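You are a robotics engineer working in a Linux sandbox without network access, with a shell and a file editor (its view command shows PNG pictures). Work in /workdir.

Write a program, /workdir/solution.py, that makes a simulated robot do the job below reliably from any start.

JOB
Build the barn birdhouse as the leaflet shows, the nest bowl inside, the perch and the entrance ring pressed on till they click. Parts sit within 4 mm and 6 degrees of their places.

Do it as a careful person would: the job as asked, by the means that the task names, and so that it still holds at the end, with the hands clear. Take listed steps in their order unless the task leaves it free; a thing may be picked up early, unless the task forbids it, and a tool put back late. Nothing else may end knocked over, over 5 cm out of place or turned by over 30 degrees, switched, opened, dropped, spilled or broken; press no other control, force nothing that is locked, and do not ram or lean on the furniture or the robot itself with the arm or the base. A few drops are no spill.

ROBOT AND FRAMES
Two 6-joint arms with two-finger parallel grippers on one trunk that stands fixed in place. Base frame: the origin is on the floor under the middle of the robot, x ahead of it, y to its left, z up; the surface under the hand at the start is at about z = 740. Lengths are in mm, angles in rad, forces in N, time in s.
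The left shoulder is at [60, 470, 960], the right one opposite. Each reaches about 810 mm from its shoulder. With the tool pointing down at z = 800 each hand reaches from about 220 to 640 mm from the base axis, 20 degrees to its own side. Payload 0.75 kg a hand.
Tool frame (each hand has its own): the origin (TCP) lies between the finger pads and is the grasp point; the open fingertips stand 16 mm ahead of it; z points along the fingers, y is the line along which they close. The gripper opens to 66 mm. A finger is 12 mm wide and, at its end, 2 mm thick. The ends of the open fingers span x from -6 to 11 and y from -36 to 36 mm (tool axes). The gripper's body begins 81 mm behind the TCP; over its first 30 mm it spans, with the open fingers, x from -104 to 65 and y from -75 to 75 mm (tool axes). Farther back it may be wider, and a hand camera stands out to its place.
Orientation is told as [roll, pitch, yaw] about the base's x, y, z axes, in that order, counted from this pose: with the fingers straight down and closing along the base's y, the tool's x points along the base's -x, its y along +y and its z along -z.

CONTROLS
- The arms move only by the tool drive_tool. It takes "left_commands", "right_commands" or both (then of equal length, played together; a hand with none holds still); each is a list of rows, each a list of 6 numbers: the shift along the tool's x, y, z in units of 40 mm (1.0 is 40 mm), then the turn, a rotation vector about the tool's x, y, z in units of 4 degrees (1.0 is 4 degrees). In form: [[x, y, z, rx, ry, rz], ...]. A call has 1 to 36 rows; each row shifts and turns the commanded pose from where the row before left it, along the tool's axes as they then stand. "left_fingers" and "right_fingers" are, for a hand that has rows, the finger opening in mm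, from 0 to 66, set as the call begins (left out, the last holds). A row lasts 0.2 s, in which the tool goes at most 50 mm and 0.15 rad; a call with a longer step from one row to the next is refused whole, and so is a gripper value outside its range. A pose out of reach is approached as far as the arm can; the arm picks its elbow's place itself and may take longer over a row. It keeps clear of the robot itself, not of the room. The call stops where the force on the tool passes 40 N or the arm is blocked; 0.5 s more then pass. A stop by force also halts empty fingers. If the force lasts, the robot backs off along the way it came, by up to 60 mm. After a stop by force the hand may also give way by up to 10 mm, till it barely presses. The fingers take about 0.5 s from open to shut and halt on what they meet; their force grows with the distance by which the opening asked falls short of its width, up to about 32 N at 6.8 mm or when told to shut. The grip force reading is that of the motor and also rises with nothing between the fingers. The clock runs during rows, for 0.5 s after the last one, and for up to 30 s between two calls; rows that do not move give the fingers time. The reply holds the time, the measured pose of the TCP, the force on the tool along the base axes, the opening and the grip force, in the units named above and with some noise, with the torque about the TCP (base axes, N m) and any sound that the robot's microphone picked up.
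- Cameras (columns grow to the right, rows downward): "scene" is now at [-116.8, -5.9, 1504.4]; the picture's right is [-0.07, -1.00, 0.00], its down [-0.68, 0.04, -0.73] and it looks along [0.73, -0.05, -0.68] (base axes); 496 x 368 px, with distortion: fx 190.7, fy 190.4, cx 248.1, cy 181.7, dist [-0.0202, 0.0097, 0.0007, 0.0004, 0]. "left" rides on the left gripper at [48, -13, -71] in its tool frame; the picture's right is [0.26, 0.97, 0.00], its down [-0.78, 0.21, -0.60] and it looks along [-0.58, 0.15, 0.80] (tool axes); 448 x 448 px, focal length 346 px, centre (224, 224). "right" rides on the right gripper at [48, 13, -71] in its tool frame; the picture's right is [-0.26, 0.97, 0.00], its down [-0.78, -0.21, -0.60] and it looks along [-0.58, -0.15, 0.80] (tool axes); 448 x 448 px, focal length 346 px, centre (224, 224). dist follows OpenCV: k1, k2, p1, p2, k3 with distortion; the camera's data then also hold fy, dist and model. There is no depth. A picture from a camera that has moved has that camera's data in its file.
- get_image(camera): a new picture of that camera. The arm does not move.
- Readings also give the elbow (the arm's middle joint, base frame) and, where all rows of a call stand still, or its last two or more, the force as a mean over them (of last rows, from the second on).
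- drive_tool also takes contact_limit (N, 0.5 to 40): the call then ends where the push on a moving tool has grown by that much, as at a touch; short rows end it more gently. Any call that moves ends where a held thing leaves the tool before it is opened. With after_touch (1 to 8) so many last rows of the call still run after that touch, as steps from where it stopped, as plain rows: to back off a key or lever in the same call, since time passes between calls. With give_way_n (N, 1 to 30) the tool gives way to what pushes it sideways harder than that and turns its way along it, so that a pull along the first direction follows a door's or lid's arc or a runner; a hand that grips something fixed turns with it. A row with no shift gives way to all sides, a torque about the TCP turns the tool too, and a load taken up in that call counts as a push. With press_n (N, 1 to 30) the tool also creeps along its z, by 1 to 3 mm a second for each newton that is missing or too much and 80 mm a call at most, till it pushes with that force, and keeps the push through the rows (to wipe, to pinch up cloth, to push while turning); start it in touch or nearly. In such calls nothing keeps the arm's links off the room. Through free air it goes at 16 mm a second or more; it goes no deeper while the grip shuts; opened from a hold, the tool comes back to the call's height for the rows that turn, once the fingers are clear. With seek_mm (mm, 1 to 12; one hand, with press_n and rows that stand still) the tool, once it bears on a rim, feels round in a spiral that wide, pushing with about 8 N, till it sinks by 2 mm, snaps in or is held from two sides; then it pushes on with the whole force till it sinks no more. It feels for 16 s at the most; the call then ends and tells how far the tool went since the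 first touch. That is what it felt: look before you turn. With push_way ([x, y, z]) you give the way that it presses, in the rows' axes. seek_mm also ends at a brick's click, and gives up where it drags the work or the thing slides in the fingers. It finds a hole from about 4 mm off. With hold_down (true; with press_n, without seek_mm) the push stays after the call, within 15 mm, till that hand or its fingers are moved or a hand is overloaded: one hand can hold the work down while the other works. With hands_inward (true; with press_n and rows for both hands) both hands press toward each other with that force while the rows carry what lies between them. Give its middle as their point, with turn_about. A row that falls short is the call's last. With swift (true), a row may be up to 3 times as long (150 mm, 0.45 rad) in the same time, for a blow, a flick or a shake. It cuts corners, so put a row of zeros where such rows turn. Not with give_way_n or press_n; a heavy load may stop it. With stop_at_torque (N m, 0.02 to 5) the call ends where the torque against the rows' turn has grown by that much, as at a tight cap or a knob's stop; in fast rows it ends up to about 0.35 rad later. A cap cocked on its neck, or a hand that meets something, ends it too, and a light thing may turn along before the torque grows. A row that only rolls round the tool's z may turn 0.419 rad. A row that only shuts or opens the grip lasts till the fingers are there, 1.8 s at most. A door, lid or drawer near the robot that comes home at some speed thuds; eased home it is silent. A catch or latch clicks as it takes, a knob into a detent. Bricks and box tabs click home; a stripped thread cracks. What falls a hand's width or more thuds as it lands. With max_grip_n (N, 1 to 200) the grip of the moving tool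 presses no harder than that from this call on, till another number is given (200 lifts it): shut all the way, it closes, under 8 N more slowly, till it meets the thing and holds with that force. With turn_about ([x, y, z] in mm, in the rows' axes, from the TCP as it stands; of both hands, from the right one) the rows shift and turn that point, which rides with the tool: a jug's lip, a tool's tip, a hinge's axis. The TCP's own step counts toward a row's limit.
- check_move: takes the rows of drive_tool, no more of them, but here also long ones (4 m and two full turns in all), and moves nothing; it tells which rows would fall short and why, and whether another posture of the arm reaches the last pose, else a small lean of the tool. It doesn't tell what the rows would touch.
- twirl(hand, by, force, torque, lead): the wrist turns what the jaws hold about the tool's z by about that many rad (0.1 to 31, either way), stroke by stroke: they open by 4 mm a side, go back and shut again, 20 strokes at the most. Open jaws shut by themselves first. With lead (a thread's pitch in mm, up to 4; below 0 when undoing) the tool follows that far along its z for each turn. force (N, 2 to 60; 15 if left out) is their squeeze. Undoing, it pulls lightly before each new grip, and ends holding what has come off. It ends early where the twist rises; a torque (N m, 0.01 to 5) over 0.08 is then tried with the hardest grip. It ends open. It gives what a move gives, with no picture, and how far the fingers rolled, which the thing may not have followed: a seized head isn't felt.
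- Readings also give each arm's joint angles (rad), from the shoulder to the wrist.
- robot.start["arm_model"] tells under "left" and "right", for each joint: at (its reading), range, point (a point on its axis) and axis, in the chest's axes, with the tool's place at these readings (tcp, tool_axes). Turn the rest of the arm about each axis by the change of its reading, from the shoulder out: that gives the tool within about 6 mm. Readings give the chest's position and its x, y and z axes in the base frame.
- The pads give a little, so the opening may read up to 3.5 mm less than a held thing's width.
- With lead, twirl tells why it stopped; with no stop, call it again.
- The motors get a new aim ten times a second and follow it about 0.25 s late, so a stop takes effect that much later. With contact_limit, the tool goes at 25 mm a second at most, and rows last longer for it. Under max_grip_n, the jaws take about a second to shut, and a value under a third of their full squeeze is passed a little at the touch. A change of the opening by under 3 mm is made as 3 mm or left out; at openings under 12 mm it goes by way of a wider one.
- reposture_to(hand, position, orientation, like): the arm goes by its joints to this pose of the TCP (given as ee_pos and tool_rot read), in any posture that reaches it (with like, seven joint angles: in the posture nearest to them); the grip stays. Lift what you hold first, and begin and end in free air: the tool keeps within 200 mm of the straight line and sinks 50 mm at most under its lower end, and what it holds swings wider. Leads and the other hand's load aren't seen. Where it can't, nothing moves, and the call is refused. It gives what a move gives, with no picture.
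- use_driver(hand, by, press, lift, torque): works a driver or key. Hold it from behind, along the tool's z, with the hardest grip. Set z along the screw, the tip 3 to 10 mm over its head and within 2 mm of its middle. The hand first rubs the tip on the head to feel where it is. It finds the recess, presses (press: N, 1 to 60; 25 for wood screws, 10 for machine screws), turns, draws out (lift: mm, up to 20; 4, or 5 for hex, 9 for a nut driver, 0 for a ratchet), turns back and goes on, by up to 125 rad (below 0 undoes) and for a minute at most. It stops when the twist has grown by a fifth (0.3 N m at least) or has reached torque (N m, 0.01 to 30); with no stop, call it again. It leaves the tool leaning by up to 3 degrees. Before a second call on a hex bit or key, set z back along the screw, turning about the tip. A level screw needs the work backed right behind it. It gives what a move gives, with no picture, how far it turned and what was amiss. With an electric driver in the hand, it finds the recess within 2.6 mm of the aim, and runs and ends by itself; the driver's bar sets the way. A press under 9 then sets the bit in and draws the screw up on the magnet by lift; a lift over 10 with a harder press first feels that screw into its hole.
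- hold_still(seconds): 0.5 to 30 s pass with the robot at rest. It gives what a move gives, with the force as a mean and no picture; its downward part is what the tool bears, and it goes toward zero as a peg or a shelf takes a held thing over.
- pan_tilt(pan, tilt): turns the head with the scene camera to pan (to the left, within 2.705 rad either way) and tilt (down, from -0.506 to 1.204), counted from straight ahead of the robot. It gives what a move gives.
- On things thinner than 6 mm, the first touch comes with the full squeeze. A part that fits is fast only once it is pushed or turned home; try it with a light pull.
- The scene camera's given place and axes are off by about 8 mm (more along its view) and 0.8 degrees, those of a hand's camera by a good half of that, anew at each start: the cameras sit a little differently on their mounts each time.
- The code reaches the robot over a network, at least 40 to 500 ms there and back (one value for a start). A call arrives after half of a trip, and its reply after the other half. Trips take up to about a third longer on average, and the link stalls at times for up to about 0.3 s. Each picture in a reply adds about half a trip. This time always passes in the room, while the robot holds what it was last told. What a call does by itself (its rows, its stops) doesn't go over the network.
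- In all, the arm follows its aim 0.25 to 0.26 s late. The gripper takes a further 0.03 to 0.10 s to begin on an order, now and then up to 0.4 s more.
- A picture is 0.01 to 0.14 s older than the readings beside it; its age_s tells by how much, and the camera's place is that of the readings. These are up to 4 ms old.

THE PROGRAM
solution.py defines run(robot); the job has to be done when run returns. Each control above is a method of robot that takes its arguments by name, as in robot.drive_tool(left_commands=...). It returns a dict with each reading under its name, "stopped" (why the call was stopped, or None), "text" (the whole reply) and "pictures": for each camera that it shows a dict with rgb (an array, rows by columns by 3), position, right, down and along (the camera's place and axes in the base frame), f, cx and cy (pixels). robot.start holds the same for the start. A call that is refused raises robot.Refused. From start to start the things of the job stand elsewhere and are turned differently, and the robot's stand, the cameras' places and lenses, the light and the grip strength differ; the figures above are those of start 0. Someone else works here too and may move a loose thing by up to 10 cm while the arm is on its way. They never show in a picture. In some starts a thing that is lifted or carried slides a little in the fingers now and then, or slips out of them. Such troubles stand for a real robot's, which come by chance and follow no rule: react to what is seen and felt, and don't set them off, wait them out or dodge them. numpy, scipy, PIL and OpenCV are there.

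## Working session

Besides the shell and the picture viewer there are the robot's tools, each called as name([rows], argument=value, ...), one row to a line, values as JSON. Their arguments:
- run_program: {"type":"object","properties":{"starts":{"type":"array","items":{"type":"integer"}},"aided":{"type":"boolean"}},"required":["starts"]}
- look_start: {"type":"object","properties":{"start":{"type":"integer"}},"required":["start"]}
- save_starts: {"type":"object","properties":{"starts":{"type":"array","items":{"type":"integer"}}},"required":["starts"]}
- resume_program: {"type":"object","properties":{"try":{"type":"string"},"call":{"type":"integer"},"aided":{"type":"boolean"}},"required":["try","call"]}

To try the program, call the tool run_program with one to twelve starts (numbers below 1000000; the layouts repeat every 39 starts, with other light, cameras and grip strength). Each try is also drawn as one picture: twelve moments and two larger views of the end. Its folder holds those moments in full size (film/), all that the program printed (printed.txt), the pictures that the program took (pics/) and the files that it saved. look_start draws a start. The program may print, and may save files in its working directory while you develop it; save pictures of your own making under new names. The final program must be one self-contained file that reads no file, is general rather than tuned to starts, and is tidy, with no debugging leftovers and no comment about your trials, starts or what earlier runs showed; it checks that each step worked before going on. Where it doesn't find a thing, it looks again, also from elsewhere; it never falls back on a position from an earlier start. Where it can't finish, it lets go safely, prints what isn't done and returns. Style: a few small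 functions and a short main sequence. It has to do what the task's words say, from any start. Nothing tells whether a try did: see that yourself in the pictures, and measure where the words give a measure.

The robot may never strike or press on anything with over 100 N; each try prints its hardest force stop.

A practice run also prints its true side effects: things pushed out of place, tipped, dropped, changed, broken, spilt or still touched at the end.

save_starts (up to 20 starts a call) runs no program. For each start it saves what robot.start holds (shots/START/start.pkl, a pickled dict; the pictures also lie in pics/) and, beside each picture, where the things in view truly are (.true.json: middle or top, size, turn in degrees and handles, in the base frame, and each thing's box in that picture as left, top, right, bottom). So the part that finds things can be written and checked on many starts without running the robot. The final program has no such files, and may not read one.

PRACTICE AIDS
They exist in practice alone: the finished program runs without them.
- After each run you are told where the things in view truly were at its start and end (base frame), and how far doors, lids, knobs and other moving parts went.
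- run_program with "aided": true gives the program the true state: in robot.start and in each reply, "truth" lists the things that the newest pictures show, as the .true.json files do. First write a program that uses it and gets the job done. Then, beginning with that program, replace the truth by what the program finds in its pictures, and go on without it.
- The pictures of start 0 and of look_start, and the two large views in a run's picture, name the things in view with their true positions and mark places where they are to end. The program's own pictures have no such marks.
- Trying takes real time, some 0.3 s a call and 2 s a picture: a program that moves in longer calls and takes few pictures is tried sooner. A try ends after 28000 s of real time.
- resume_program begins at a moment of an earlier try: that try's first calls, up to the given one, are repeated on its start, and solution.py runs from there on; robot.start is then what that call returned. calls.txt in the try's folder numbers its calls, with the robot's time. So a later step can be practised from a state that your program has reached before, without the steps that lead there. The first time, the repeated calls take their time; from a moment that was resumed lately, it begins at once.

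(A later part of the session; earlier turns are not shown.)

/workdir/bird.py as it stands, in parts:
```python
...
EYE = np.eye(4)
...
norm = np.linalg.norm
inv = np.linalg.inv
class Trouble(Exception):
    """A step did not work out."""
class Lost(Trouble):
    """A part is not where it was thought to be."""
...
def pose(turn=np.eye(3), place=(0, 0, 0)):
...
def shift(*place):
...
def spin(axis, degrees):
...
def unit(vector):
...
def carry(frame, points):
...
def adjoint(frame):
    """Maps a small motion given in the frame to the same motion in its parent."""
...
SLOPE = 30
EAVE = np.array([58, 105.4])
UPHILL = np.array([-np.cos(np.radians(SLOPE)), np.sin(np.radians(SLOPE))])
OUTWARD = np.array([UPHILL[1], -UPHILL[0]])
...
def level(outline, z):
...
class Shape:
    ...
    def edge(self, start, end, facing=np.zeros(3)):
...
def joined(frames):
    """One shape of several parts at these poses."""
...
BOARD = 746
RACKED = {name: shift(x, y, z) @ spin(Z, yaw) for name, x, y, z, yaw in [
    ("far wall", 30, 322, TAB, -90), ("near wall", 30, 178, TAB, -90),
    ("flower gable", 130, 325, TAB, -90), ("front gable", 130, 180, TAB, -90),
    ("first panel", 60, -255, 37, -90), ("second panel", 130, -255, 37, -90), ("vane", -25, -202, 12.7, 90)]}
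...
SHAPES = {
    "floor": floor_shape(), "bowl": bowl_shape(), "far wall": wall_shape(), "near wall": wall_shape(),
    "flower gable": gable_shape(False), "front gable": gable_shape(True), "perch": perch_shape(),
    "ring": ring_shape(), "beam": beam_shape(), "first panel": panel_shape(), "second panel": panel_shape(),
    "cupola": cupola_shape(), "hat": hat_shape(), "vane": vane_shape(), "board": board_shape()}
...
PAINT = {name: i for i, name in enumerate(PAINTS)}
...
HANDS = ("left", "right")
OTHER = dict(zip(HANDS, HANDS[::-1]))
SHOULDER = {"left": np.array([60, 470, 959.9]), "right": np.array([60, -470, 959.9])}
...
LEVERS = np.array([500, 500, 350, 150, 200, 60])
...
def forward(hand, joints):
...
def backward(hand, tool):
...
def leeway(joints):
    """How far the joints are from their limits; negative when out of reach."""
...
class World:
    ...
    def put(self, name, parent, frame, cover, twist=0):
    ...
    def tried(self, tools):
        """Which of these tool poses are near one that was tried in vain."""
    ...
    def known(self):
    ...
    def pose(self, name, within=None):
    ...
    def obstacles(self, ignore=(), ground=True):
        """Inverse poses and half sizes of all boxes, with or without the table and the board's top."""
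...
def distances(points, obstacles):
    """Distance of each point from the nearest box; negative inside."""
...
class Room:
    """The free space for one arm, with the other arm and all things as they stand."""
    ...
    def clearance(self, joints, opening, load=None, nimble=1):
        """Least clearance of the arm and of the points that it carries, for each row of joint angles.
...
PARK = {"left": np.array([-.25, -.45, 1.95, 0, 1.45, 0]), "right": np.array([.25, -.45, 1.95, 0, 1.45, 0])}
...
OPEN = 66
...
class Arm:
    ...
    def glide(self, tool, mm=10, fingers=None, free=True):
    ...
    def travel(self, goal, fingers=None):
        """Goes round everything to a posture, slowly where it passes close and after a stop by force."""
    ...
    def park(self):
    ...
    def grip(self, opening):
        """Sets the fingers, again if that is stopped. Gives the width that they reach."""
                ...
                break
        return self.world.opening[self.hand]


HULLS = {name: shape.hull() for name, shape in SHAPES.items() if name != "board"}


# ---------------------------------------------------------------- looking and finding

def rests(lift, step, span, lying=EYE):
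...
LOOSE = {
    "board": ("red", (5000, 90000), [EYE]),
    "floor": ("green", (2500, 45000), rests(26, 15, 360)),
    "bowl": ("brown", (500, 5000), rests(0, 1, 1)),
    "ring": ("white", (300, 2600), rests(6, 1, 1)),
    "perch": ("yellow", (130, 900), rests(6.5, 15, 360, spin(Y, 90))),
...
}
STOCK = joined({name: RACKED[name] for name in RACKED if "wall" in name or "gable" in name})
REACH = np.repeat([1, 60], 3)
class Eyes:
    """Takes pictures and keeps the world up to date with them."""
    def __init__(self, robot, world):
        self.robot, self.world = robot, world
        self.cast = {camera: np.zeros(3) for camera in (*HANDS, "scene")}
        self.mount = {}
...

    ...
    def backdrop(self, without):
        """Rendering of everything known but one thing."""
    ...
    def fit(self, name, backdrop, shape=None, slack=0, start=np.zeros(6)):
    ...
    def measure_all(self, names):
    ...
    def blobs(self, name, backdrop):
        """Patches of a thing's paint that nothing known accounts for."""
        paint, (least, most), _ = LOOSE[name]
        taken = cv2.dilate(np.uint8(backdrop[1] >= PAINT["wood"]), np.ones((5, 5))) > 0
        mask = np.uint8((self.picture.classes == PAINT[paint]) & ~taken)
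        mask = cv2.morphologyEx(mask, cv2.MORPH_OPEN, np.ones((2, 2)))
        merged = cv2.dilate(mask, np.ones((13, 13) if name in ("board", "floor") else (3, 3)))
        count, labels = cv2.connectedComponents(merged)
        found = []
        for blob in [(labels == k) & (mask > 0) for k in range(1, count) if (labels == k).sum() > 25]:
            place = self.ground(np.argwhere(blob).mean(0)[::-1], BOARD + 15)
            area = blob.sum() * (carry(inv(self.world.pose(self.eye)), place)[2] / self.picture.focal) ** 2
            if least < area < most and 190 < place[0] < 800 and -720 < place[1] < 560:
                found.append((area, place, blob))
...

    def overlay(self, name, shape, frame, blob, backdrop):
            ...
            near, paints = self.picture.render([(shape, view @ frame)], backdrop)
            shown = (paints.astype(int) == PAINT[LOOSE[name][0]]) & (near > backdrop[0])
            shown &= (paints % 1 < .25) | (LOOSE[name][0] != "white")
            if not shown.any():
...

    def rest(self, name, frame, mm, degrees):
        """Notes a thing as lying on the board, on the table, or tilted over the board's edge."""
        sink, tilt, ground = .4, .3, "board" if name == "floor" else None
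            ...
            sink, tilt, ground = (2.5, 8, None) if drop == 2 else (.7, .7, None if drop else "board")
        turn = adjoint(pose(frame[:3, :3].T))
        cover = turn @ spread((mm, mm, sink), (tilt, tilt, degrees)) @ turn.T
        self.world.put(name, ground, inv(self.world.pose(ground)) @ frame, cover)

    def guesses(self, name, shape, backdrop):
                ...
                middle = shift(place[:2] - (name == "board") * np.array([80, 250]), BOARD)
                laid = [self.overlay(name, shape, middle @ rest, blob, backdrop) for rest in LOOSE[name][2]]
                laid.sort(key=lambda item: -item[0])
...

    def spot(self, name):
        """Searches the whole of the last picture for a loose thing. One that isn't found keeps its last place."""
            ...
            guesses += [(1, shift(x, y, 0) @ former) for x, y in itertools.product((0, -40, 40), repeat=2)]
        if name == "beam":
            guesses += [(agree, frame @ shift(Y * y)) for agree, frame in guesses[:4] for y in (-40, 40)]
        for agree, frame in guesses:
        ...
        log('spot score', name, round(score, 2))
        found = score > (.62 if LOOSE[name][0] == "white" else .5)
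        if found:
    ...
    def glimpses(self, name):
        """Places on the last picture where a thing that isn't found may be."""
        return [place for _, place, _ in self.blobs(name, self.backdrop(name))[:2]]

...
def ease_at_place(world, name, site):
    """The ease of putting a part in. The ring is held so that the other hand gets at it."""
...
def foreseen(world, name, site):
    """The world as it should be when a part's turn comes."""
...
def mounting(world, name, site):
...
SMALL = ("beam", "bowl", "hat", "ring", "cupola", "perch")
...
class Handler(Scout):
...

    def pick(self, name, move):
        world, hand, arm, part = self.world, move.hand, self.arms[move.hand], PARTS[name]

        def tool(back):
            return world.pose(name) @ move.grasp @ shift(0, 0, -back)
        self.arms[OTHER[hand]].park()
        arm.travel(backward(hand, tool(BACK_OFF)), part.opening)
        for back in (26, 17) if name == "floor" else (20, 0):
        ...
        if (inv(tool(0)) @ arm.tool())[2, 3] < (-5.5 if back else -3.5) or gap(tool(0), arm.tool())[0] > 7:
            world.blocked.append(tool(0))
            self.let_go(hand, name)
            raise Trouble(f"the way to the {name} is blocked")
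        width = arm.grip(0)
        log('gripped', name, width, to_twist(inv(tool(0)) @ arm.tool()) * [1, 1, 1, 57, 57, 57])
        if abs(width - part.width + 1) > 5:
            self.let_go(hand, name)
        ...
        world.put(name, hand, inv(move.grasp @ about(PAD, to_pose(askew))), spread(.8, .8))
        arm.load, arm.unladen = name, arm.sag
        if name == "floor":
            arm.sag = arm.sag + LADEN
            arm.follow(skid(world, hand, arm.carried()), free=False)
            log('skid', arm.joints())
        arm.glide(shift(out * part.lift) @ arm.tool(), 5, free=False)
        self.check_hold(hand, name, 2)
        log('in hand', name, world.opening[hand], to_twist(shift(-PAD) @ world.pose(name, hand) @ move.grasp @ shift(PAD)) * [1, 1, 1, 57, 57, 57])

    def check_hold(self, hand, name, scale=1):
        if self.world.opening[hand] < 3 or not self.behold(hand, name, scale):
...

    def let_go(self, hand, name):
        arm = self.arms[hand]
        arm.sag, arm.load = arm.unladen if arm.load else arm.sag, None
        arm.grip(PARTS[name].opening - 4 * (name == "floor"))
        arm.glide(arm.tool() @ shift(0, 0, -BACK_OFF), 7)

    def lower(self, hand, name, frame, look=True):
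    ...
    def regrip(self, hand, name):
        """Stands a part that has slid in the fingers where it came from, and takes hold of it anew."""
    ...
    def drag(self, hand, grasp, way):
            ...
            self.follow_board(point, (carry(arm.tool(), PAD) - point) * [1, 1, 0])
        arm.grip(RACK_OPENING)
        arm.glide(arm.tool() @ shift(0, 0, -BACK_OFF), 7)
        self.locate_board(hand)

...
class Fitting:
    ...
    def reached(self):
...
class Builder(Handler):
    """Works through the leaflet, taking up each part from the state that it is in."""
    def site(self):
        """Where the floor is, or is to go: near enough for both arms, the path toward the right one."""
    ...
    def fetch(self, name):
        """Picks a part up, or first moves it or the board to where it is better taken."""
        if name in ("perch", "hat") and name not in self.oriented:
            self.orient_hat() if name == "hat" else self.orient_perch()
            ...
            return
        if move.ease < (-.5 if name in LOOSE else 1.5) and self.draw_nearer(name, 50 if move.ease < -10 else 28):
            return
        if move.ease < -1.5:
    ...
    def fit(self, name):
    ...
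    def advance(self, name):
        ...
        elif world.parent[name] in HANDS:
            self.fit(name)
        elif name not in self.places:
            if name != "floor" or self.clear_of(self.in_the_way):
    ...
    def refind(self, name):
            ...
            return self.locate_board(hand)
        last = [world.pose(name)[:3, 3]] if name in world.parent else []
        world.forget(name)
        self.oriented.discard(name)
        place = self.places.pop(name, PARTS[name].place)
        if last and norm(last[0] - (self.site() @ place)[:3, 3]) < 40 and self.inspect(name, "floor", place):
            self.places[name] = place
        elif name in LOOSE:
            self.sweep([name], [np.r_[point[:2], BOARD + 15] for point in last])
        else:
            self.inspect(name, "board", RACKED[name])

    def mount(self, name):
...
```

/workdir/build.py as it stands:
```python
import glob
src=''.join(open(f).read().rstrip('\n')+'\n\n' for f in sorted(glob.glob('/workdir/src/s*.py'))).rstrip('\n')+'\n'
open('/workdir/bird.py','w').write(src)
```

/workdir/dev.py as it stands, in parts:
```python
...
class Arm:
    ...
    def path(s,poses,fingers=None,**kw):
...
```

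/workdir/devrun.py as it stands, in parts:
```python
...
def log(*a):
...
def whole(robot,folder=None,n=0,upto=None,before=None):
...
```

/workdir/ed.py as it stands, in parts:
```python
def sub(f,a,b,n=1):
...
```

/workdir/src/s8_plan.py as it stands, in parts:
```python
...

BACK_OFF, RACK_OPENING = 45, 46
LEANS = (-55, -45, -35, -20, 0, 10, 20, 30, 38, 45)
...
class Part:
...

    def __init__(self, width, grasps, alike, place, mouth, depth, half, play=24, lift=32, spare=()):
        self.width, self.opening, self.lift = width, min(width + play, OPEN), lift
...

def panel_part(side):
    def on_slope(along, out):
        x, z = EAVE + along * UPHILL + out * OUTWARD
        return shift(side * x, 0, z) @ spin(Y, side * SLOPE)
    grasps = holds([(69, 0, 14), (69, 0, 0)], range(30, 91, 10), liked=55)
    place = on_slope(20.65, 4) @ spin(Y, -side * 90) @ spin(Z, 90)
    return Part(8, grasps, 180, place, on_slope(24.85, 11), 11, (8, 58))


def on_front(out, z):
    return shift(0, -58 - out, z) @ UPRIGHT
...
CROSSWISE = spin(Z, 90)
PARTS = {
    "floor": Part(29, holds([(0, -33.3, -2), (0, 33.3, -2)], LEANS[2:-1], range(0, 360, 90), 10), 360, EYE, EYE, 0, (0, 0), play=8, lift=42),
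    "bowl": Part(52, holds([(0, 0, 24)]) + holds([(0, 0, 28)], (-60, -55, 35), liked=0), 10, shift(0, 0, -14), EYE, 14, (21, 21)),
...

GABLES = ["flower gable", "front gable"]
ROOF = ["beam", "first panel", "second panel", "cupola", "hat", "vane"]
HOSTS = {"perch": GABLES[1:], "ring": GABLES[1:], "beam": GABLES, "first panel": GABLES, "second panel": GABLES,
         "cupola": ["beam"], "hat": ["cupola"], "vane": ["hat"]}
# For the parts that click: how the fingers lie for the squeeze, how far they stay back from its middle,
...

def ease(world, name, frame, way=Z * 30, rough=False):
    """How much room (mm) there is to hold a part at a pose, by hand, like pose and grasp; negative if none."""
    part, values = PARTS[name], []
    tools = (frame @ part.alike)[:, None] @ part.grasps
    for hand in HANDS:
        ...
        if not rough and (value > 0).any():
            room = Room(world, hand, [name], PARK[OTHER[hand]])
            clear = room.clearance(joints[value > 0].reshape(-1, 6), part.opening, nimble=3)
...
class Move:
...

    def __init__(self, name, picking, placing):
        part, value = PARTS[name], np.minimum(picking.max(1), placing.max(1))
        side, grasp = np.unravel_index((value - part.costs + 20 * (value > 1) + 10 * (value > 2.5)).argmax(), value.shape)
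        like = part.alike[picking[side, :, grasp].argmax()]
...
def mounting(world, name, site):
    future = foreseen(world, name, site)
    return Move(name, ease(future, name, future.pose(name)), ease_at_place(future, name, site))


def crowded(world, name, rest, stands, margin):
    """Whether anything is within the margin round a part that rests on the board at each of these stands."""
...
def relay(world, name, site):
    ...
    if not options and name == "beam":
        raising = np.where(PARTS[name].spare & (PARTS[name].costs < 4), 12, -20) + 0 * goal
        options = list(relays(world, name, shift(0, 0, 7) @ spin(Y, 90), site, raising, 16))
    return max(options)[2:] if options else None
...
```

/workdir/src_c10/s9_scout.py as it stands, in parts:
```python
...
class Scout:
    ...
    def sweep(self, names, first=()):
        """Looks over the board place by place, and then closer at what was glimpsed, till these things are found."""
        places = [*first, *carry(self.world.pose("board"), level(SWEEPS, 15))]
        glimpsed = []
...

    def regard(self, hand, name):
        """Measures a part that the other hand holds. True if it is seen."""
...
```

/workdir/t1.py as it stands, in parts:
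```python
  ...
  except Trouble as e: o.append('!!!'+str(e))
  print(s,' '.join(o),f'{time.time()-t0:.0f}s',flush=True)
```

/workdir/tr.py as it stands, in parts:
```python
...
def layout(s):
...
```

View /workdir/v/a.png

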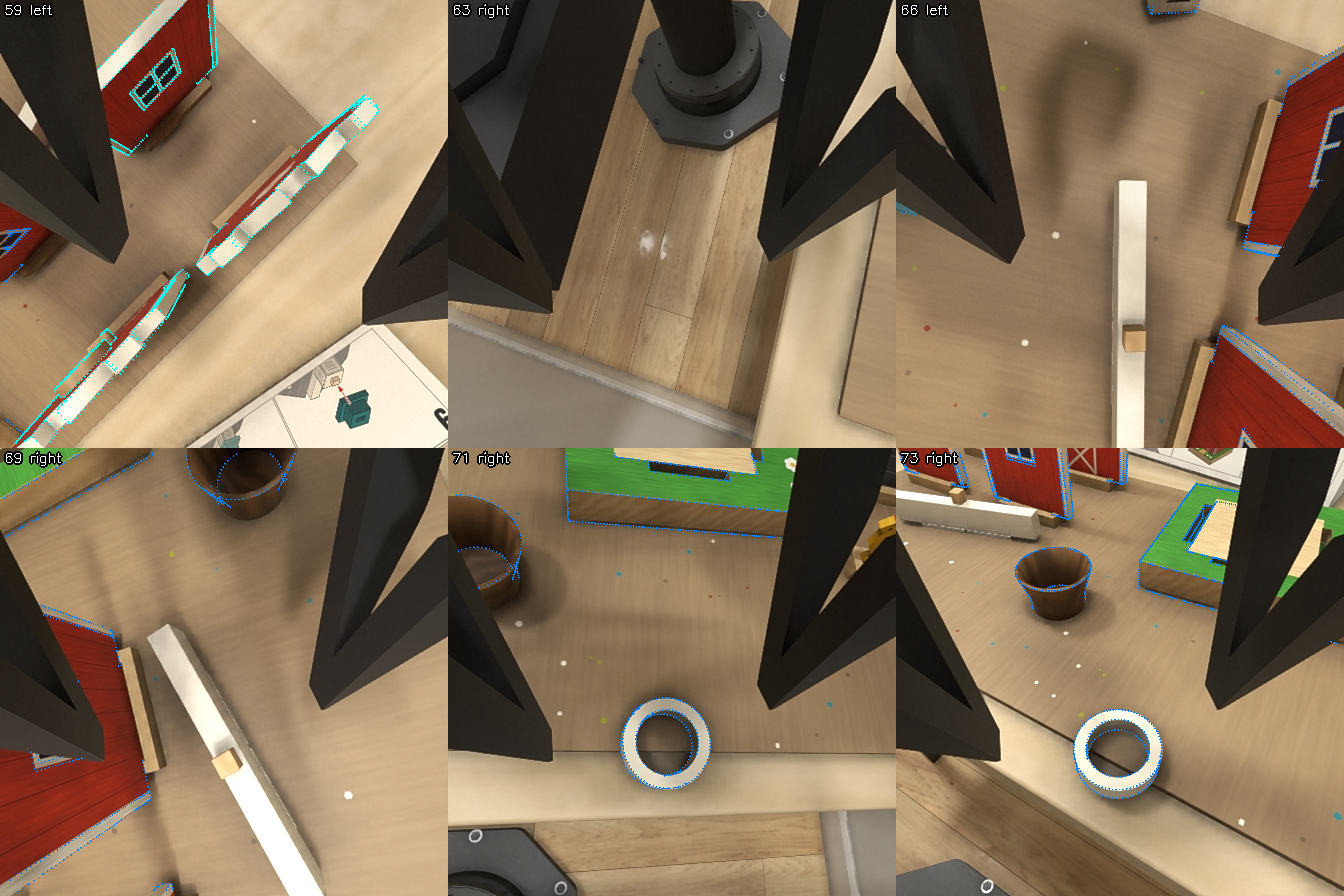

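```bash
cd /workdir && sed -n 99,227p src/s3_vision.py && python - <<'E'
from tr import *
for s in (0,2,32):
    d=layout(s); w=world_of(d); b=d['board']; site=shift(b[0,3]-98,12,772)
    print(s,{n[:7]:ease_at_place(foreseen(w,n,site),n,site).max((1,2)).round(0).tolist() for n in list(RACKED)+['bowl','cupola','hat']})
E
grep -B3 "left the tool" runs/019_start16/log.txt | cut -c1-100
```

```text
class Outline:
    """The visible edges of a posed shape, and how well the picture bears them out nearby."""

    def __init__(self, picture, shape, frame, backdrop, most=360):
        near, paints = picture.render([(shape, frame)], backdrop)
        self.shown, self.paints = near > backdrop[0], paints
        points, along, facing = shape.edges.transpose(1, 0, 2)
        seen = carry(frame, points)
        pixels = picture.project(seen)
        tangent = picture.project(carry(frame, points + along * .1)) - pixels
        farthest = sample(cv2.erode(near, np.ones((3, 3))), pixels[None], cv2.INTER_NEAREST)[0]
        keep = (seen[:, 2] > 20) & picture.inside(pixels, 4) & (farthest * (seen[:, 2] - .7) < 1)
        keep &= np.abs((facing @ frame[:3, :3].T * unit(seen)).sum(1)) < .12
        keep &= norm(tangent, axis=1) * seen[:, 2] > .025 * picture.focal
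        keep = np.flatnonzero(keep)
        keep = keep[::1 + len(keep) // most]
        self.picture, self.count = picture, len(keep)
        self.points, self.pixels, self.depth = points[keep], pixels[keep], seen[keep, 2]
        self.normal = unit(tangent[keep])[:, ::-1] * [-1, 1]
        if self.count:
            sides = self.pixels[:, None] + self.normal[:, None] * np.array([[-2.2], [2.2]])
            self.sides = sample(paints, sides, cv2.INTER_NEAREST)
            self.unlike = np.abs(self.sides[:, 0] - self.sides[:, 1]) > .2
        across = (np.c_[self.normal, -(self.normal * picture.rays(self.pixels)[:, :2]).sum(1)]
                  * picture.focal / self.depth[:, None]) @ frame[:3, :3]
        self.slope = np.c_[across, np.cross(self.points, across)]

    def scan(self, reach):
        """Scores half-pixel steps across every edge sample."""
        self.steps = np.arange(-reach - 2.5, reach + 2.51, .5)
        line = self.pixels[:, None] + self.normal[:, None] * self.steps[:, None]
        aside = self.normal[:, None, ::-1] * [1, -1]
        light = sum(sample(self.picture.light, line + k * aside, cv2.INTER_CUBIC) for k in (-1, 0, 1)) / 3
        tint = sample(self.picture.tint, line)
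        self.steps = self.steps[5:-5]
        self.rise = norm(light[:, 6:-4] - light[:, 4:-6], axis=2)
        contrast = self.rise / (norm(light[:, 5:-5], axis=2) + .03)
        left, right = self.sides[:, :1], self.sides[:, 1:]
        before, after = tint[:, :-10], tint[:, 10:]
        fits = (likeness(before, left) + .1) * (likeness(after, right) + .1)
        swapped = likeness(before, right) * likeness(after, left)
        self.score = np.tanh(contrast / .12) ** 2 * fits ** .5 * fits / (fits + swapped * self.unlike[:, None])
        peak = np.zeros_like(self.rise, bool)
        peak[:, 1:-1] = (self.rise[:, 1:-1] >= self.rise[:, 2:]) & (self.rise[:, 1:-1] > self.rise[:, :-2])
        self.score *= peak

    def support(self, offsets, blur):
        """Mean score of each row of pixel offsets, forgiving errors of about blur pixels."""
        soft = self.score.copy()
        for k in range(1, min(int(5 * blur), len(self.steps) - 1) + 1):
            fade = np.exp(-.5 * (k / 2 / blur) ** 2)
            soft[:, k:] = np.maximum(soft[:, k:], self.score[:, :-k] * fade)
            soft[:, :-k] = np.maximum(soft[:, :-k], self.score[:, k:] * fade)
        index = np.clip(np.rint((offsets - self.steps[0]) * 2).astype(int), 0, len(self.steps) - 1)
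        return soft[np.arange(self.count), index].mean(-1)

    def nearest(self, offsets, blur):
        """Offset and score of the best edge near the expected offset of every sample."""
        rows = np.arange(self.count)
        weighed = self.score * np.exp(-.5 * ((self.steps - offsets[:, None]) / blur) ** 2)
        best = np.clip(weighed.argmax(1), 1, len(self.steps) - 2)
        a, b, c = [self.rise[rows, best + k] for k in (-1, 0, 1)]
        fine = np.clip(.25 * (a - c) / np.minimum(a - 2 * b + c, -1e-9), -.25, .25)
        return self.steps[best] + fine, self.score[rows, best]


def search(outline, mean, cover, rng):
    """The likeliest small motion of the shape, by sampling ever more narrowly."""
    centre, width, penalty = mean, cover * 1.3, inv(cover) * .6 / min(outline.count, 120)
    for _ in range(6):
        draws = rng.multivariate_normal(centre, width, 700, method="eigh")
        blur = np.sqrt(np.mean(((outline.slope @ width) * outline.slope).sum(1)))
        value = outline.support(draws @ outline.slope.T, np.clip(blur * .35, .7, 4))
        value -= (((draws - mean) @ penalty) * (draws - mean)).sum(1) * .25
        best = draws[np.argsort(-value)[:25]]
        centre, width = best[:12].mean(0), np.cov(best.T) * .9 + width * .08
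        if blur < 1.5:
            break
    return centre


def polish(outline, twist, mean, cover):
    """Least squares on the nearest edges. Gives the motion and the picture's share of the equations."""
    error = np.hypot(.35, .17 * outline.picture.focal / outline.depth)
    for blur in (2, 1.5, 1, 1):
        found, score = outline.nearest(outline.slope @ twist, blur)
        miss = (found - outline.slope @ twist) / (error * blur * 1.2)
        weight = np.minimum(score * 2, 1) / (1 + miss ** 2) ** 2
        scaled = outline.slope.T * weight / error ** 2 / max(1, weight.sum() / 40)
        matrix, vector = scaled @ outline.slope, scaled @ found
        twist = np.linalg.solve(matrix + inv(cover), vector + inv(cover) @ mean)
    return twist, matrix, vector, score * np.exp(-.25 * miss ** 2)


def backing(outline, scores):
    """How well the edge samples are borne out, above all those that fix the shape along its least certain axis."""
    contrast = norm(np.diff(expected(outline.sides), axis=1)[:, 0] / [.7, .4, .4], axis=1)
    telling = np.clip(contrast ** 2, .15, 1)
    fixing = (outline.slope[:, :3].T * outline.depth / outline.picture.focal) ** 2 * telling
    mean = scores @ telling / telling.sum()
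    return .25 * mean + .75 * ((fixing @ scores + mean) / (fixing.sum(1) + 1)).min()


class Fit:
    """A shape's pose in the camera's frame, refined on the picture from an uncertain guess."""

    def __init__(self, picture, shape, guess, cover, backdrop, start=np.zeros(6)):
        self.frame, self.quality, self.count, self.surprise, self.fill = guess @ to_pose(start), 0, 0, 0, 0
        rng, width = np.random.default_rng(0), cover / (8 if start.any() else 1)
        for turn in range(3):
            outline = Outline(picture, shape, self.frame, backdrop)
            self.count = outline.count
            if outline.count < 8:
                return
            doubt = np.sqrt(((outline.slope @ width) * outline.slope).sum(1))
            outline.scan(int(np.clip(np.percentile(doubt, 90) * 3 + 3, 4, 40)))
            mean = to_twist(inv(self.frame) @ guess)
            twist = search(outline, np.zeros(6), width, rng) if doubt.mean() > .8 else np.zeros(6)
            twist, self.matrix, vector, scores = polish(outline, twist, mean, cover)
            self.vector = vector - self.matrix @ twist
            self.frame = self.frame @ to_pose(twist)
            moved = np.abs(outline.slope @ twist).mean()
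            width = inv(inv(cover) + self.matrix / (1 + moved ** 2 * 4))
            if moved < .7:
                break
        self.fill = likeness(picture.tint[outline.shown], outline.paints[outline.shown]).sum() / (outline.shown.sum() + 1)
        self.quality = backing(outline, scores) + .15 * self.fill
        offset = to_twist(inv(guess) @ self.frame)
        self.surprise = np.sqrt(offset @ inv(cover) @ offset)
0 {'far wal': [11.0, 11.0], 'near wa': [11.0, 11.0], 'flower ': [11.0, 8.0], 'front g': [10.0, 11.0], 'first p': [10.0, 10.0], 'second ': [10.0, 10.0], 'vane': [12.0, 11.0], 'bowl': [12.0, 12.0], 'cupola': [11.0, 12.0], 'hat': [12.0, 12.0]}
2 {'far wal': [11.0, 11.0], 'near wa': [11.0, 11.0], 'flower ': [11.0, 8.0], 'front g': [9.0, 11.0], 'first p': [11.0, 11.0], 'second ': [10.0, 10.0], 'vane': [11.0, 11.0], 'bowl': [12.0, 11.0], 'cupola': [11.0, 11.0], 'hat': [11.0, 11.0]}
32 {'far wal': [11.0, 11.0], 'near wa': [11.0, 11.0], 'flower ': [11.0, 5.0], 'front g': [8.0, 11.0], 'first p': [11.0, 11.0], 'second ': [10.0, 10.0], 'vane': [11.0, 10.0], 'bowl': [12.0, 12.0], 'cupola': [11.0, 11.0], 'hat': [11.0, 11.0]}
[75 250s] gripped floor 26.9 [-3.92  1.89 -4.7  -0.38 -0.5   0.13]
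[77 253s]     r floor: ok q0.55 f0.67 n359 s4.0 d8.1/6.7
[77 253s] in hand floor 26.9 [ 3.8   1.87  5.13  2.56 -6.08 -0.3 ]
[78 256s]   !! drive_tool stopped in row 5 (right hand): the held thing left the tool; the commanded
```

```bash
cd /workdir && cp -r src src_c11a && python - <<'E'
from ed import sub
# ---- eyes
sub('s7','''STOCK = joined(''','''LEANING = [spin(X, 90)] + [spin(X, tilt) @ spin(Y, roll) for tilt in (68, 40) for roll in range(0, 360, 45)]
ONE_FACE = [rest for lying in LEANING for rest in rests(12, 18, 360, lying @ shift(0, 0, -40))]
EITHER_FACE = ONE_FACE + [rest @ spin(Z, 180) for rest in ONE_FACE]
# The same for things that may have fallen.
FALLEN = {
    **dict.fromkeys(("far wall", "near wall", "flower gable"), ("red", (1200, 24000), ONE_FACE)),
    **dict.fromkeys(("first panel", "second panel"), ("navy", (2000, 20000), ONE_FACE)),
    "front gable": ("red", (1200, 24000), EITHER_FACE),
    "vane": ("yellow", (200, 2000), EITHER_FACE),
    **{name: (*LOOSE[name][:2], [rest for tilt in tilts for rest in rests(15, 15, 360, spin(X, tilt))])
       for name, tilts in {"bowl": (0, 79, 180), "cupola": (0, 90), "hat": (0, 110, 180)}.items()},
}
STOCK = joined(''')
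sub('s7','''        self.robot, self.world = robot, world
        self.cast''','''        self.robot, self.world, self.traits = robot, world, FALLEN | LOOSE
        self.cast''')
sub('s7','''        paint, (least, most), _ = LOOSE[name]
        taken = cv2.dilate(np.uint8(backdrop[1] >= PAINT["wood"]), np.ones((5, 5))) > 0
''','''        paint, (least, most), _ = self.traits[name]
        taken = cv2.dilate(np.uint8(backdrop[1] >= PAINT["white" if name in RACKED else "wood"]), np.ones((5, 5))) > 0
''')
sub('s7','''(13, 13) if name in ("board", "floor") else (3, 3)''','''(13, 13) if name in ("board", "floor", *RACKED) else (3, 3)''')
sub('s7','''        found = []
        for blob''','''        found, furniture = [], self.world.obstacles(HULLS, ground=False)
        for blob''')
sub('s7','''            if least < area < most and 190 < place[0] < 800 and -720 < place[1] < 560:''','''            if least < area < most and 190 < place[0] < 800 and -720 < place[1] < 560 and distances(place, furniture) > 0:''')
sub('s7','''            shown = (paints.astype(int) == PAINT[LOOSE[name][0]]) & (near > backdrop[0])
            shown &= (paints % 1 < .25) | (LOOSE[name][0] != "white")''','''            shown = (paints.astype(int) == PAINT[self.traits[name][0]]) & (near > backdrop[0])
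            shown &= (paints % 1 < .25) | (self.traits[name][0] != "white")''')
sub('s7','''for rest in LOOSE[name][2]]''','''for rest in self.traits[name][2]]''')
sub('s7','''(.62 if LOOSE[name][0] == "white" else .5)''','''(.62 if self.traits[name][0] == "white" else .5)''')
sub('s7','''        """Notes a thing as lying on the board, on the table, or tilted over the board's edge."""''','''        """Notes a thing as lying on the board, on the table, or tilted over the board's edge or a rack."""''')
sub('s7','''        turn = adjoint(pose(frame[:3, :3].T))
''','''        if name in RACKED:
            frame, sink, tilt = shift(0, 0, 3) @ frame, 7, 8
        turn = adjoint(inv(frame) @ shift(carry(frame, SHAPES[name].boxes[0].mean(0) * (name in RACKED))))
''')
sub('s7','''        if name == "beam":
            guesses +=''','''        if name in RACKED:
            guesses += [(1, world.pose("board") @ RACKED[name])]
        if name == "beam":
            guesses +=''')
sub('s7','''        return [place for _, place, _ in self.blobs(name, self.backdrop(name))[:2]]''','''        return [(name, place) for _, place, _ in self.blobs(name, self.backdrop(name))[:2]]''')
# ---- scout
s=open('src/s9_scout.py').read()
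a=s.index('        places = [*first'); b=s.index('    def regard')
s=s[:a]+'''        glimpsed, tried, board = [], [], self.world.pose("board")
        for point in [*first, *carry(board, level(SWEEPS, 15))]:
            if self.missing(names) and self.watch(self.nearer(point), point, 290, -Z, ignore=SHAPES):
                self.eyes.measure_all(self.world.known())
                for name in [name for name in self.missing(names) if not self.eyes.spot(name)]:
                    glimpsed += self.eyes.glimpses(name)
        glimpsed.sort(key=lambda glimpse: (np.abs(carry(inv(board), glimpse[1])[:2]) > [170, 400]).any())
        while glimpsed and len(tried) < 14:
            name, point = glimpsed.pop(0)
            again = sum(norm(point - other) < 40 for other in tried)
            if self.missing([name]) and again < 3:
                tried.append(point)
                hand, size = self.nearer(point), np.ptp(HULLS[name], axis=0).max()
                wish = -Z + (0, unit(point - SHOULDER[hand]), X * .6)[again]
                if self.watch(hand, point, 160 + size, wish) and not self.eyes.spot(name):
                    glimpsed += self.eyes.glimpses(name)

'''+s[b:]
open('src/s9_scout.py','w').write(s)
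# ---- plan
sub('s8','''    def __init__(self, width, grasps, alike, place, mouth, depth, half, play=24, lift=32, spare=()):''','''    def __init__(self, width, grasps, alike, place=EYE, mouth=EYE, depth=0, half=(0, 0), play=24, lift=32, spare=()):''')
sub('s8','''10), 360, EYE, EYE, 0, (0, 0), play=8, lift=42),''','''10), 360, play=8, lift=42),''')
sub('s8','''def panel_part(side):
    def on_slope(along, out):
        x, z = EAVE + along * UPHILL + out * OUTWARD
        return shift(side * x, 0, z) @ spin(Y, side * SLOPE)
''','''def on_slope(side, along, out):
    x, z = EAVE + along * UPHILL + out * OUTWARD
    return shift(side * x, 0, z) @ spin(Y, side * SLOPE)


def panel_part(side):
''')
sub('s8','on_slope(20.65, 4)','on_slope(side, 20.65, 4)')
sub('s8','on_slope(24.85, 11)','on_slope(side, 24.85, 11)')
sub('s8','''def on_front(out, z):''','''def lying_plate(width, narrows, play, leans=(-45, -32, -18, 0, 18, 32, 45), top=4.5):
    """How a plate that lies on either face is held: across a narrow place, along the x of that place's frame."""
    bases = [narrow @ spin(X, face) @ CROSSWISE for narrow in narrows for face in (90, -90)]
    return Part(width, [hold for base in bases for hold in holds([(0, 0, top)], leans, (0, 180), 0, base)], 360, play=play, lift=45)


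def on_front(out, z):''')
sub('s8','''}


GABLES =''','''}
# How parts that have toppled are held, to be passed on to the other hand.
TOPPLED = {
    **dict.fromkeys(("far wall", "near wall"), lying_plate(56, [shift(0, 0, -9.5)], 10)),
    **dict.fromkeys(("flower gable", "front gable"), lying_plate(16, [on_slope(side, 24.85, 9) for side in (1, -1)], 16)),
    **dict.fromkeys(("first panel", "second panel"), lying_plate(17, [shift(x, 0, 4.2) for x in (67.5, -67.5)], 6, (-18, 0, 18))),
    "vane": lying_plate(12, [shift(0, 0, -8.5)], 18, top=5),
    "bowl": Part(43, holds([(0, 0, 5)], range(75, 286, 15), liked=180), 15),
    "cupola": Part(28, holds([(0, 0, 5)], range(75, 286, 15), liked=180), 90),
    "hat": Part(38, holds([(0, 0, 2)], range(75, 286, 15), liked=180), 90),
}
GABLES =''')
sub('s8','''def ease(world, name, frame, way=Z * 30, rough=False):''','''def ease(world, name, frame, way=Z * 30, rough=False, part=None, rivals=PARK):''')
sub('s8','''    part, values = PARTS[name], []
    tools = (frame''','''    part, values = part or PARTS[name], []
    tools = (frame''')
sub('s8','''Room(world, hand, [name], PARK[OTHER[hand]])''','''Room(world, hand, [name], rivals[OTHER[hand]])''')
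sub('s8','''    def __init__(self, name, picking, placing):
        part, value = PARTS[name], np.minimum(picking.max(1), placing.max(1))
''','''    def __init__(self, part, picking, placing):
        self.part, value = part, np.minimum(picking.max(1), placing.max(1))
''')
s=open('src/s8_plan.py').read().replace('Move(name,','Move(PARTS[name],'); open('src/s8_plan.py','w').write(s)
sub('s8','''def crowded(''','''def raising(world, name):
    picking = ease(world, name, world.pose(name), part=TOPPLED[name])
    return Move(TOPPLED[name], picking, picking)


def passing(world, name, site):
    """The posture in which the holding hand offers a part, and the other hand's move that takes it to its place."""
    giver, options = world.parent[name], []
    held, placing = world.pose(name, giver), ease_at_place(foreseen(world, name, site), name, site)
    placing[HANDS.index(giver)] = -20
    tools = shift(MEETING) @ VIEWS[::7] @ shift(-carry(held, SHAPES[name].boxes[0].mean(0)))
    rows = backward(giver, np.stack([tools, tools @ shift(0, 0, -BACK_OFF)], 1))
    rows = rows[(leeway(rows).min(1) > .1) & (Room(world, giver, [name]).clearance(rows[:, 0], OPEN) > 25), 0]
    for joints in sorted(rows, key=lambda joints: norm((joints - world.joints(giver)) * LEVERS)):
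        picking = ease(world, name, forward(giver, joints) @ held, Z * 0, rivals=PARK | {giver: joints})
        move = Move(PARTS[name], picking - 4, placing)
        options.append((move.ease, -len(options), joints, move))
        if move.ease > 5.5:
            break
    if not options or max(options)[0] < -3:
        raise Trouble(f"the {name} can't be passed on")
    log('passing', len(options), max(options)[:3])
    return max(options)[2:]


def crowded(''')
sub('s8','''BACK_OFF, RACK_OPENING = 45, 46''','''BACK_OFF, RACK_OPENING, MEETING = 45, 46, (340, 0, 1100)''')
sub('s8','''        raising = np.where(PARTS[name].spare & (PARTS[name].costs < 4), 12, -20) + 0 * goal
        options = list(relays(world, name, shift(0, 0, 7) @ spin(Y, 90), site, raising, 16))''','''        by_peg = np.where(PARTS[name].spare & (PARTS[name].costs < 4), 12, -20) + 0 * goal
        options = list(relays(world, name, shift(0, 0, 7) @ spin(Y, 90), site, by_peg, 16))''')
# ---- handling
sub('sa','''self.arms[move.hand], PARTS[name]

        def tool(back):
            return world.pose(name) @ move.grasp @ shift(0, 0, -back)
        self.arms[OTHER[hand]].park()
''','''self.arms[move.hand], move.part

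        def tool(back):
            return world.pose(name) @ move.grasp @ shift(0, 0, -back)
''')
sub('sa','''    def pick(self, name, move):
''','''    def seize(self, name, move):
        """Closes the fingers on a part."""
''')
sub('sa','''            world.blocked.append(tool(0))
            self.let_go(hand, name)''','''            world.blocked.append(tool(0))
            arm.let_go(part.opening)''')
sub('sa','''            self.let_go(hand, name)
            raise Trouble(f"the fingers missed the {name}")
        out = (world.pose("floor") @ part.mouth)[:3, 2] if world.parent[name] == "floor" else Z
        self.move, self.source = move, world.pose(name, "board")
''','''            arm.let_go(part.opening)
            raise Trouble(f"the fingers missed the {name}")
        self.move, self.source = move, world.pose(name, "board")
''')
sub('sa','''        arm.load, arm.unladen = name, arm.sag
        if name == "floor":''','''        arm.load, arm.unladen = name, arm.sag

    def pick(self, name, move):
        world, hand, arm, part = self.world, move.hand, self.arms[move.hand], move.part
        out = (world.pose("floor") @ part.mouth)[:3, 2] if world.parent[name] == "floor" else Z
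        self.arms[OTHER[hand]].park()
        self.seize(name, move)
        if name == "floor":''')
sub('sa','''    def check_hold(self''','''    def pass_on(self, name, site):
        """Gives a part that was picked up as it lay to the other hand."""
        (joints, move), giver, opening = passing(self.world, name, site), self.arms[self.move.hand], self.move.part.opening
        self.arms[move.hand].park()
        giver.travel(joints)
        self.check_hold(giver.hand, name, 2)
        self.seize(name, move)
        self.source = RACKED.get(name, shift(-100, 200 * np.sign(SHOULDER[move.hand][1]), 0))
        giver.let_go(opening)
        giver.park()
        self.check_hold(move.hand, name, 2)

    def check_hold(self''')
sub('sa','''    def let_go(self, hand, name):
        arm = self.arms[hand]
        arm.sag, arm.load = arm.unladen if arm.load else arm.sag, None
        arm.grip(PARTS[name].opening - 4 * (name == "floor"))
        arm.glide(arm.tool() @ shift(0, 0, -BACK_OFF), 7)
''','''    def let_go(self, hand, name):
        self.arms[hand].let_go(self.move.part.opening - 4 * (name == "floor"))
''')
sub('s6','''        return self.world.opening[self.hand]

''','''        return self.world.opening[self.hand]

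    def let_go(self, opening):
        self.sag, self.load = self.unladen if self.load else self.sag, None
        self.grip(opening)
        self.glide(self.tool() @ shift(0, 0, -BACK_OFF), 7)

''')
sub('sa','''        arm.grip(RACK_OPENING)
        arm.glide(arm.tool() @ shift(0, 0, -BACK_OFF), 7)
''','''        arm.let_go(RACK_OPENING)
''')
sub('sa','''        if name in ("perch", "hat") and name not in self.oriented:''','''        toppled = name in TOPPLED and self.world.pose(name)[2, 2] < .9
        if name in ("perch", "hat") and name not in self.oriented and not toppled:''')
sub('sa','''            return
        if move.ease < (-.5''','''            return
        if toppled and move.ease <= 1:
            move = raising(self.world, name)
            log('raising', name, move.hand, round(move.ease, 1), 'z', (self.world.pose(name) @ move.grasp)[:3, 2])
        if move.ease < (-.5''')
sub('sa','''            self.fit(name)
        elif name not in''','''            self.fit(name) if self.move.part is PARTS[name] else self.pass_on(name, self.site())
        elif name not in''')
sub('sa','''        last = [world.pose(name)[:3, 3]] if name in world.parent else []
''','''        last = [world.pose(name)[:3, 3]] if name in world.parent else []
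        if name in FALLEN and world.parent.get(name) in (*HANDS, "floor"):
            self.eyes.traits[name] = FALLEN[name]
''')
sub('sa','''        elif name in LOOSE:
            self.sweep([name], [np.r_[point[:2], BOARD + 15] for point in last])
        else:
            self.inspect(name, "board", RACKED[name])
''','''        else:
            self.sweep([name], [np.r_[point[:2], BOARD + 15] for point in last])
''')
E
python build.py; python -c "import bird"
```

```text
(no output)
```

```bash
cd /workdir && python - <<'E'
from ed import sub
sub('sa','''        reached = world.pose(name)
        yaw =''','''        reached = world.pose(name)
        if reached[2, 3] > frame[2, 3] + 8:
            self.arms[hand].glide(shift(0, 0, 30) @ self.arms[hand].tool(), 5)
            raise Trouble(f"something lies where the {name} is to stand")
        yaw =''')
sub('sa','''                    self.regrip(self.move.hand, name)
        raise''','''                    self.regrip(self.move.hand, name)
                    self.sweep(SMALL, [self.site()[:3, 3]])
        raise''')
E
python build.py; cat >> devrun.py <<'E'

def dropping(robot,sets):
    """dev: lets parts fall after the lift, once each"""
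    rng=np.random.default_rng(int(abs(robot.start['pictures']['left']['rgb'].astype(int).sum()))); todo=set(sets[rng.integers(len(sets))])
    fit=Builder.fit
    def fit2(s,name):
        if name in todo:
            todo.discard(name); arm=s.arms[s.move.hand]; way=unit((s.site()[:3,3]-arm.tool()[:3,3])*[1,1,0])*rng.uniform(0,50)*(name not in GABLES or .5)
            arm.glide(shift(0,0,rng.uniform(15,50))@arm.tool()); arm.glide(shift(way)@arm.tool()); arm.grip(PARTS[name].width+5); arm.grip(0)
            log('DROPPED',name); raise Lost(name)
        return fit(s,name)
    Builder.fit=fit2; print('drops',todo)
E
cat > t23.py <<'E'
from tr import *
import bird; bird.log=lambda *a:None
rng=np.random.default_rng(1)
for name in TOPPLED:
  o=[]; t0=time.time()
  for k in range(8):
    s=int(rng.integers(39)); d=layout(s); b=d['board']; site=shift(b[0,3]-98,12,772)
    if name not in d: continue
    w=foreseen(world_of(d),name,site); e=Eyes.__new__(Eyes); e.world=w
    rests=FALLEN[name][2]; R=rests[rng.integers(20)] if name in RACKED else rests[rng.integers(24,len(rests))]
    F=shift(d[name][:2,3]+[-50*(name in RACKED),0],746)@R; F=shift(0,0,746+12*(name in RACKED)*(k%2)-carry(F,HULLS[name])[:,2].min())@F; w.put(name,None,F,0)
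    m=mounting(w,name,site)
    if m.ease>1: o.append(f'direct{m.ease:.0f}'); continue
    m=raising(w,name); o.append(f'{m.hand[0]}{m.ease:.0f}')
    if m.ease<-1.5: continue
    w.read[m.hand]=backward(m.hand,shift(0,0,45)@F@m.grasp); w.put(name,m.hand,inv(m.grasp),0); w.opening[m.hand]=m.part.width
    try: j,m2=passing(w,name,site); o[-1]+=f'>{m2.ease:.0f}'
    except Trouble as t: o[-1]+='>X'
  print(name,o,f'{time.time()-t0:.0f}s',flush=True)
E
python t23.py
```

```text
far wall ['l10>6', 'l11>6', 'l12>7', 'l10>7', 'l-2', 'l0>7', 'l-5', 'l11>8'] 1s
near wall ['l7>6', 'l12>6', 'l-4', 'r-16', 'l9>7', 'l10>6', 'r-3', 'l-1>6'] 1s
flower gable ['l2>7', 'l10>6', 'l9>7', 'l11>6', 'l12>6', 'l10>7', 'l12>7', 'l8>5'] 3s
front gable ['r-4', 'l12>X', 'l12>7', 'r-16', 'l6>1', 'l6>7', 'l12>7', 'l8>7'] 4s
first panel ['r11>6', 'r12>7', 'r11>7', 'r12>7', 'r-2', 'r11>7', 'r12>7', 'r11>6'] 2s
second panel ['r-4', 'r12>7', 'r7>7', 'r12>7', 'r11>7', 'r11>7', 'r12>8', 'r12>7'] 1s
vane ['r11>6', 'r12>6', 'r-2', 'direct8', 'r11>6', 'r12>6', 'r11>6', 'direct9'] 1s
bowl ['r12>6', 'r12>6', 'r12>6', 'l-0>8', 'r6>7', 'direct10', 'r12>6', 'r11>6'] 8s
cupola ['l12>7', 'direct10', 'direct7', 'direct9', 'direct10', 'direct10', 'direct10'] 0s
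hat ['l11>0', 'l10>7', 'l12>6', 'l10>6', 'l-1>8', 'l12>6', 'l12>6', 'l12>8'] 3s
```

```bash
cd /workdir && cat > solution.py <<'E'
import sys; sys.path.insert(0,'/workdir')
from devrun import *
def run(robot):
    dropping(robot,[['far wall','flower gable','first panel','cupola'],['near wall','front gable','second panel','hat'],['bowl','first panel','vane'],['first panel','second panel','hat','vane','cupola'],['flower gable','front gable','vane']])
    whole(robot)
E
cp solution.py dropper.py
```

```text
(no output)
```

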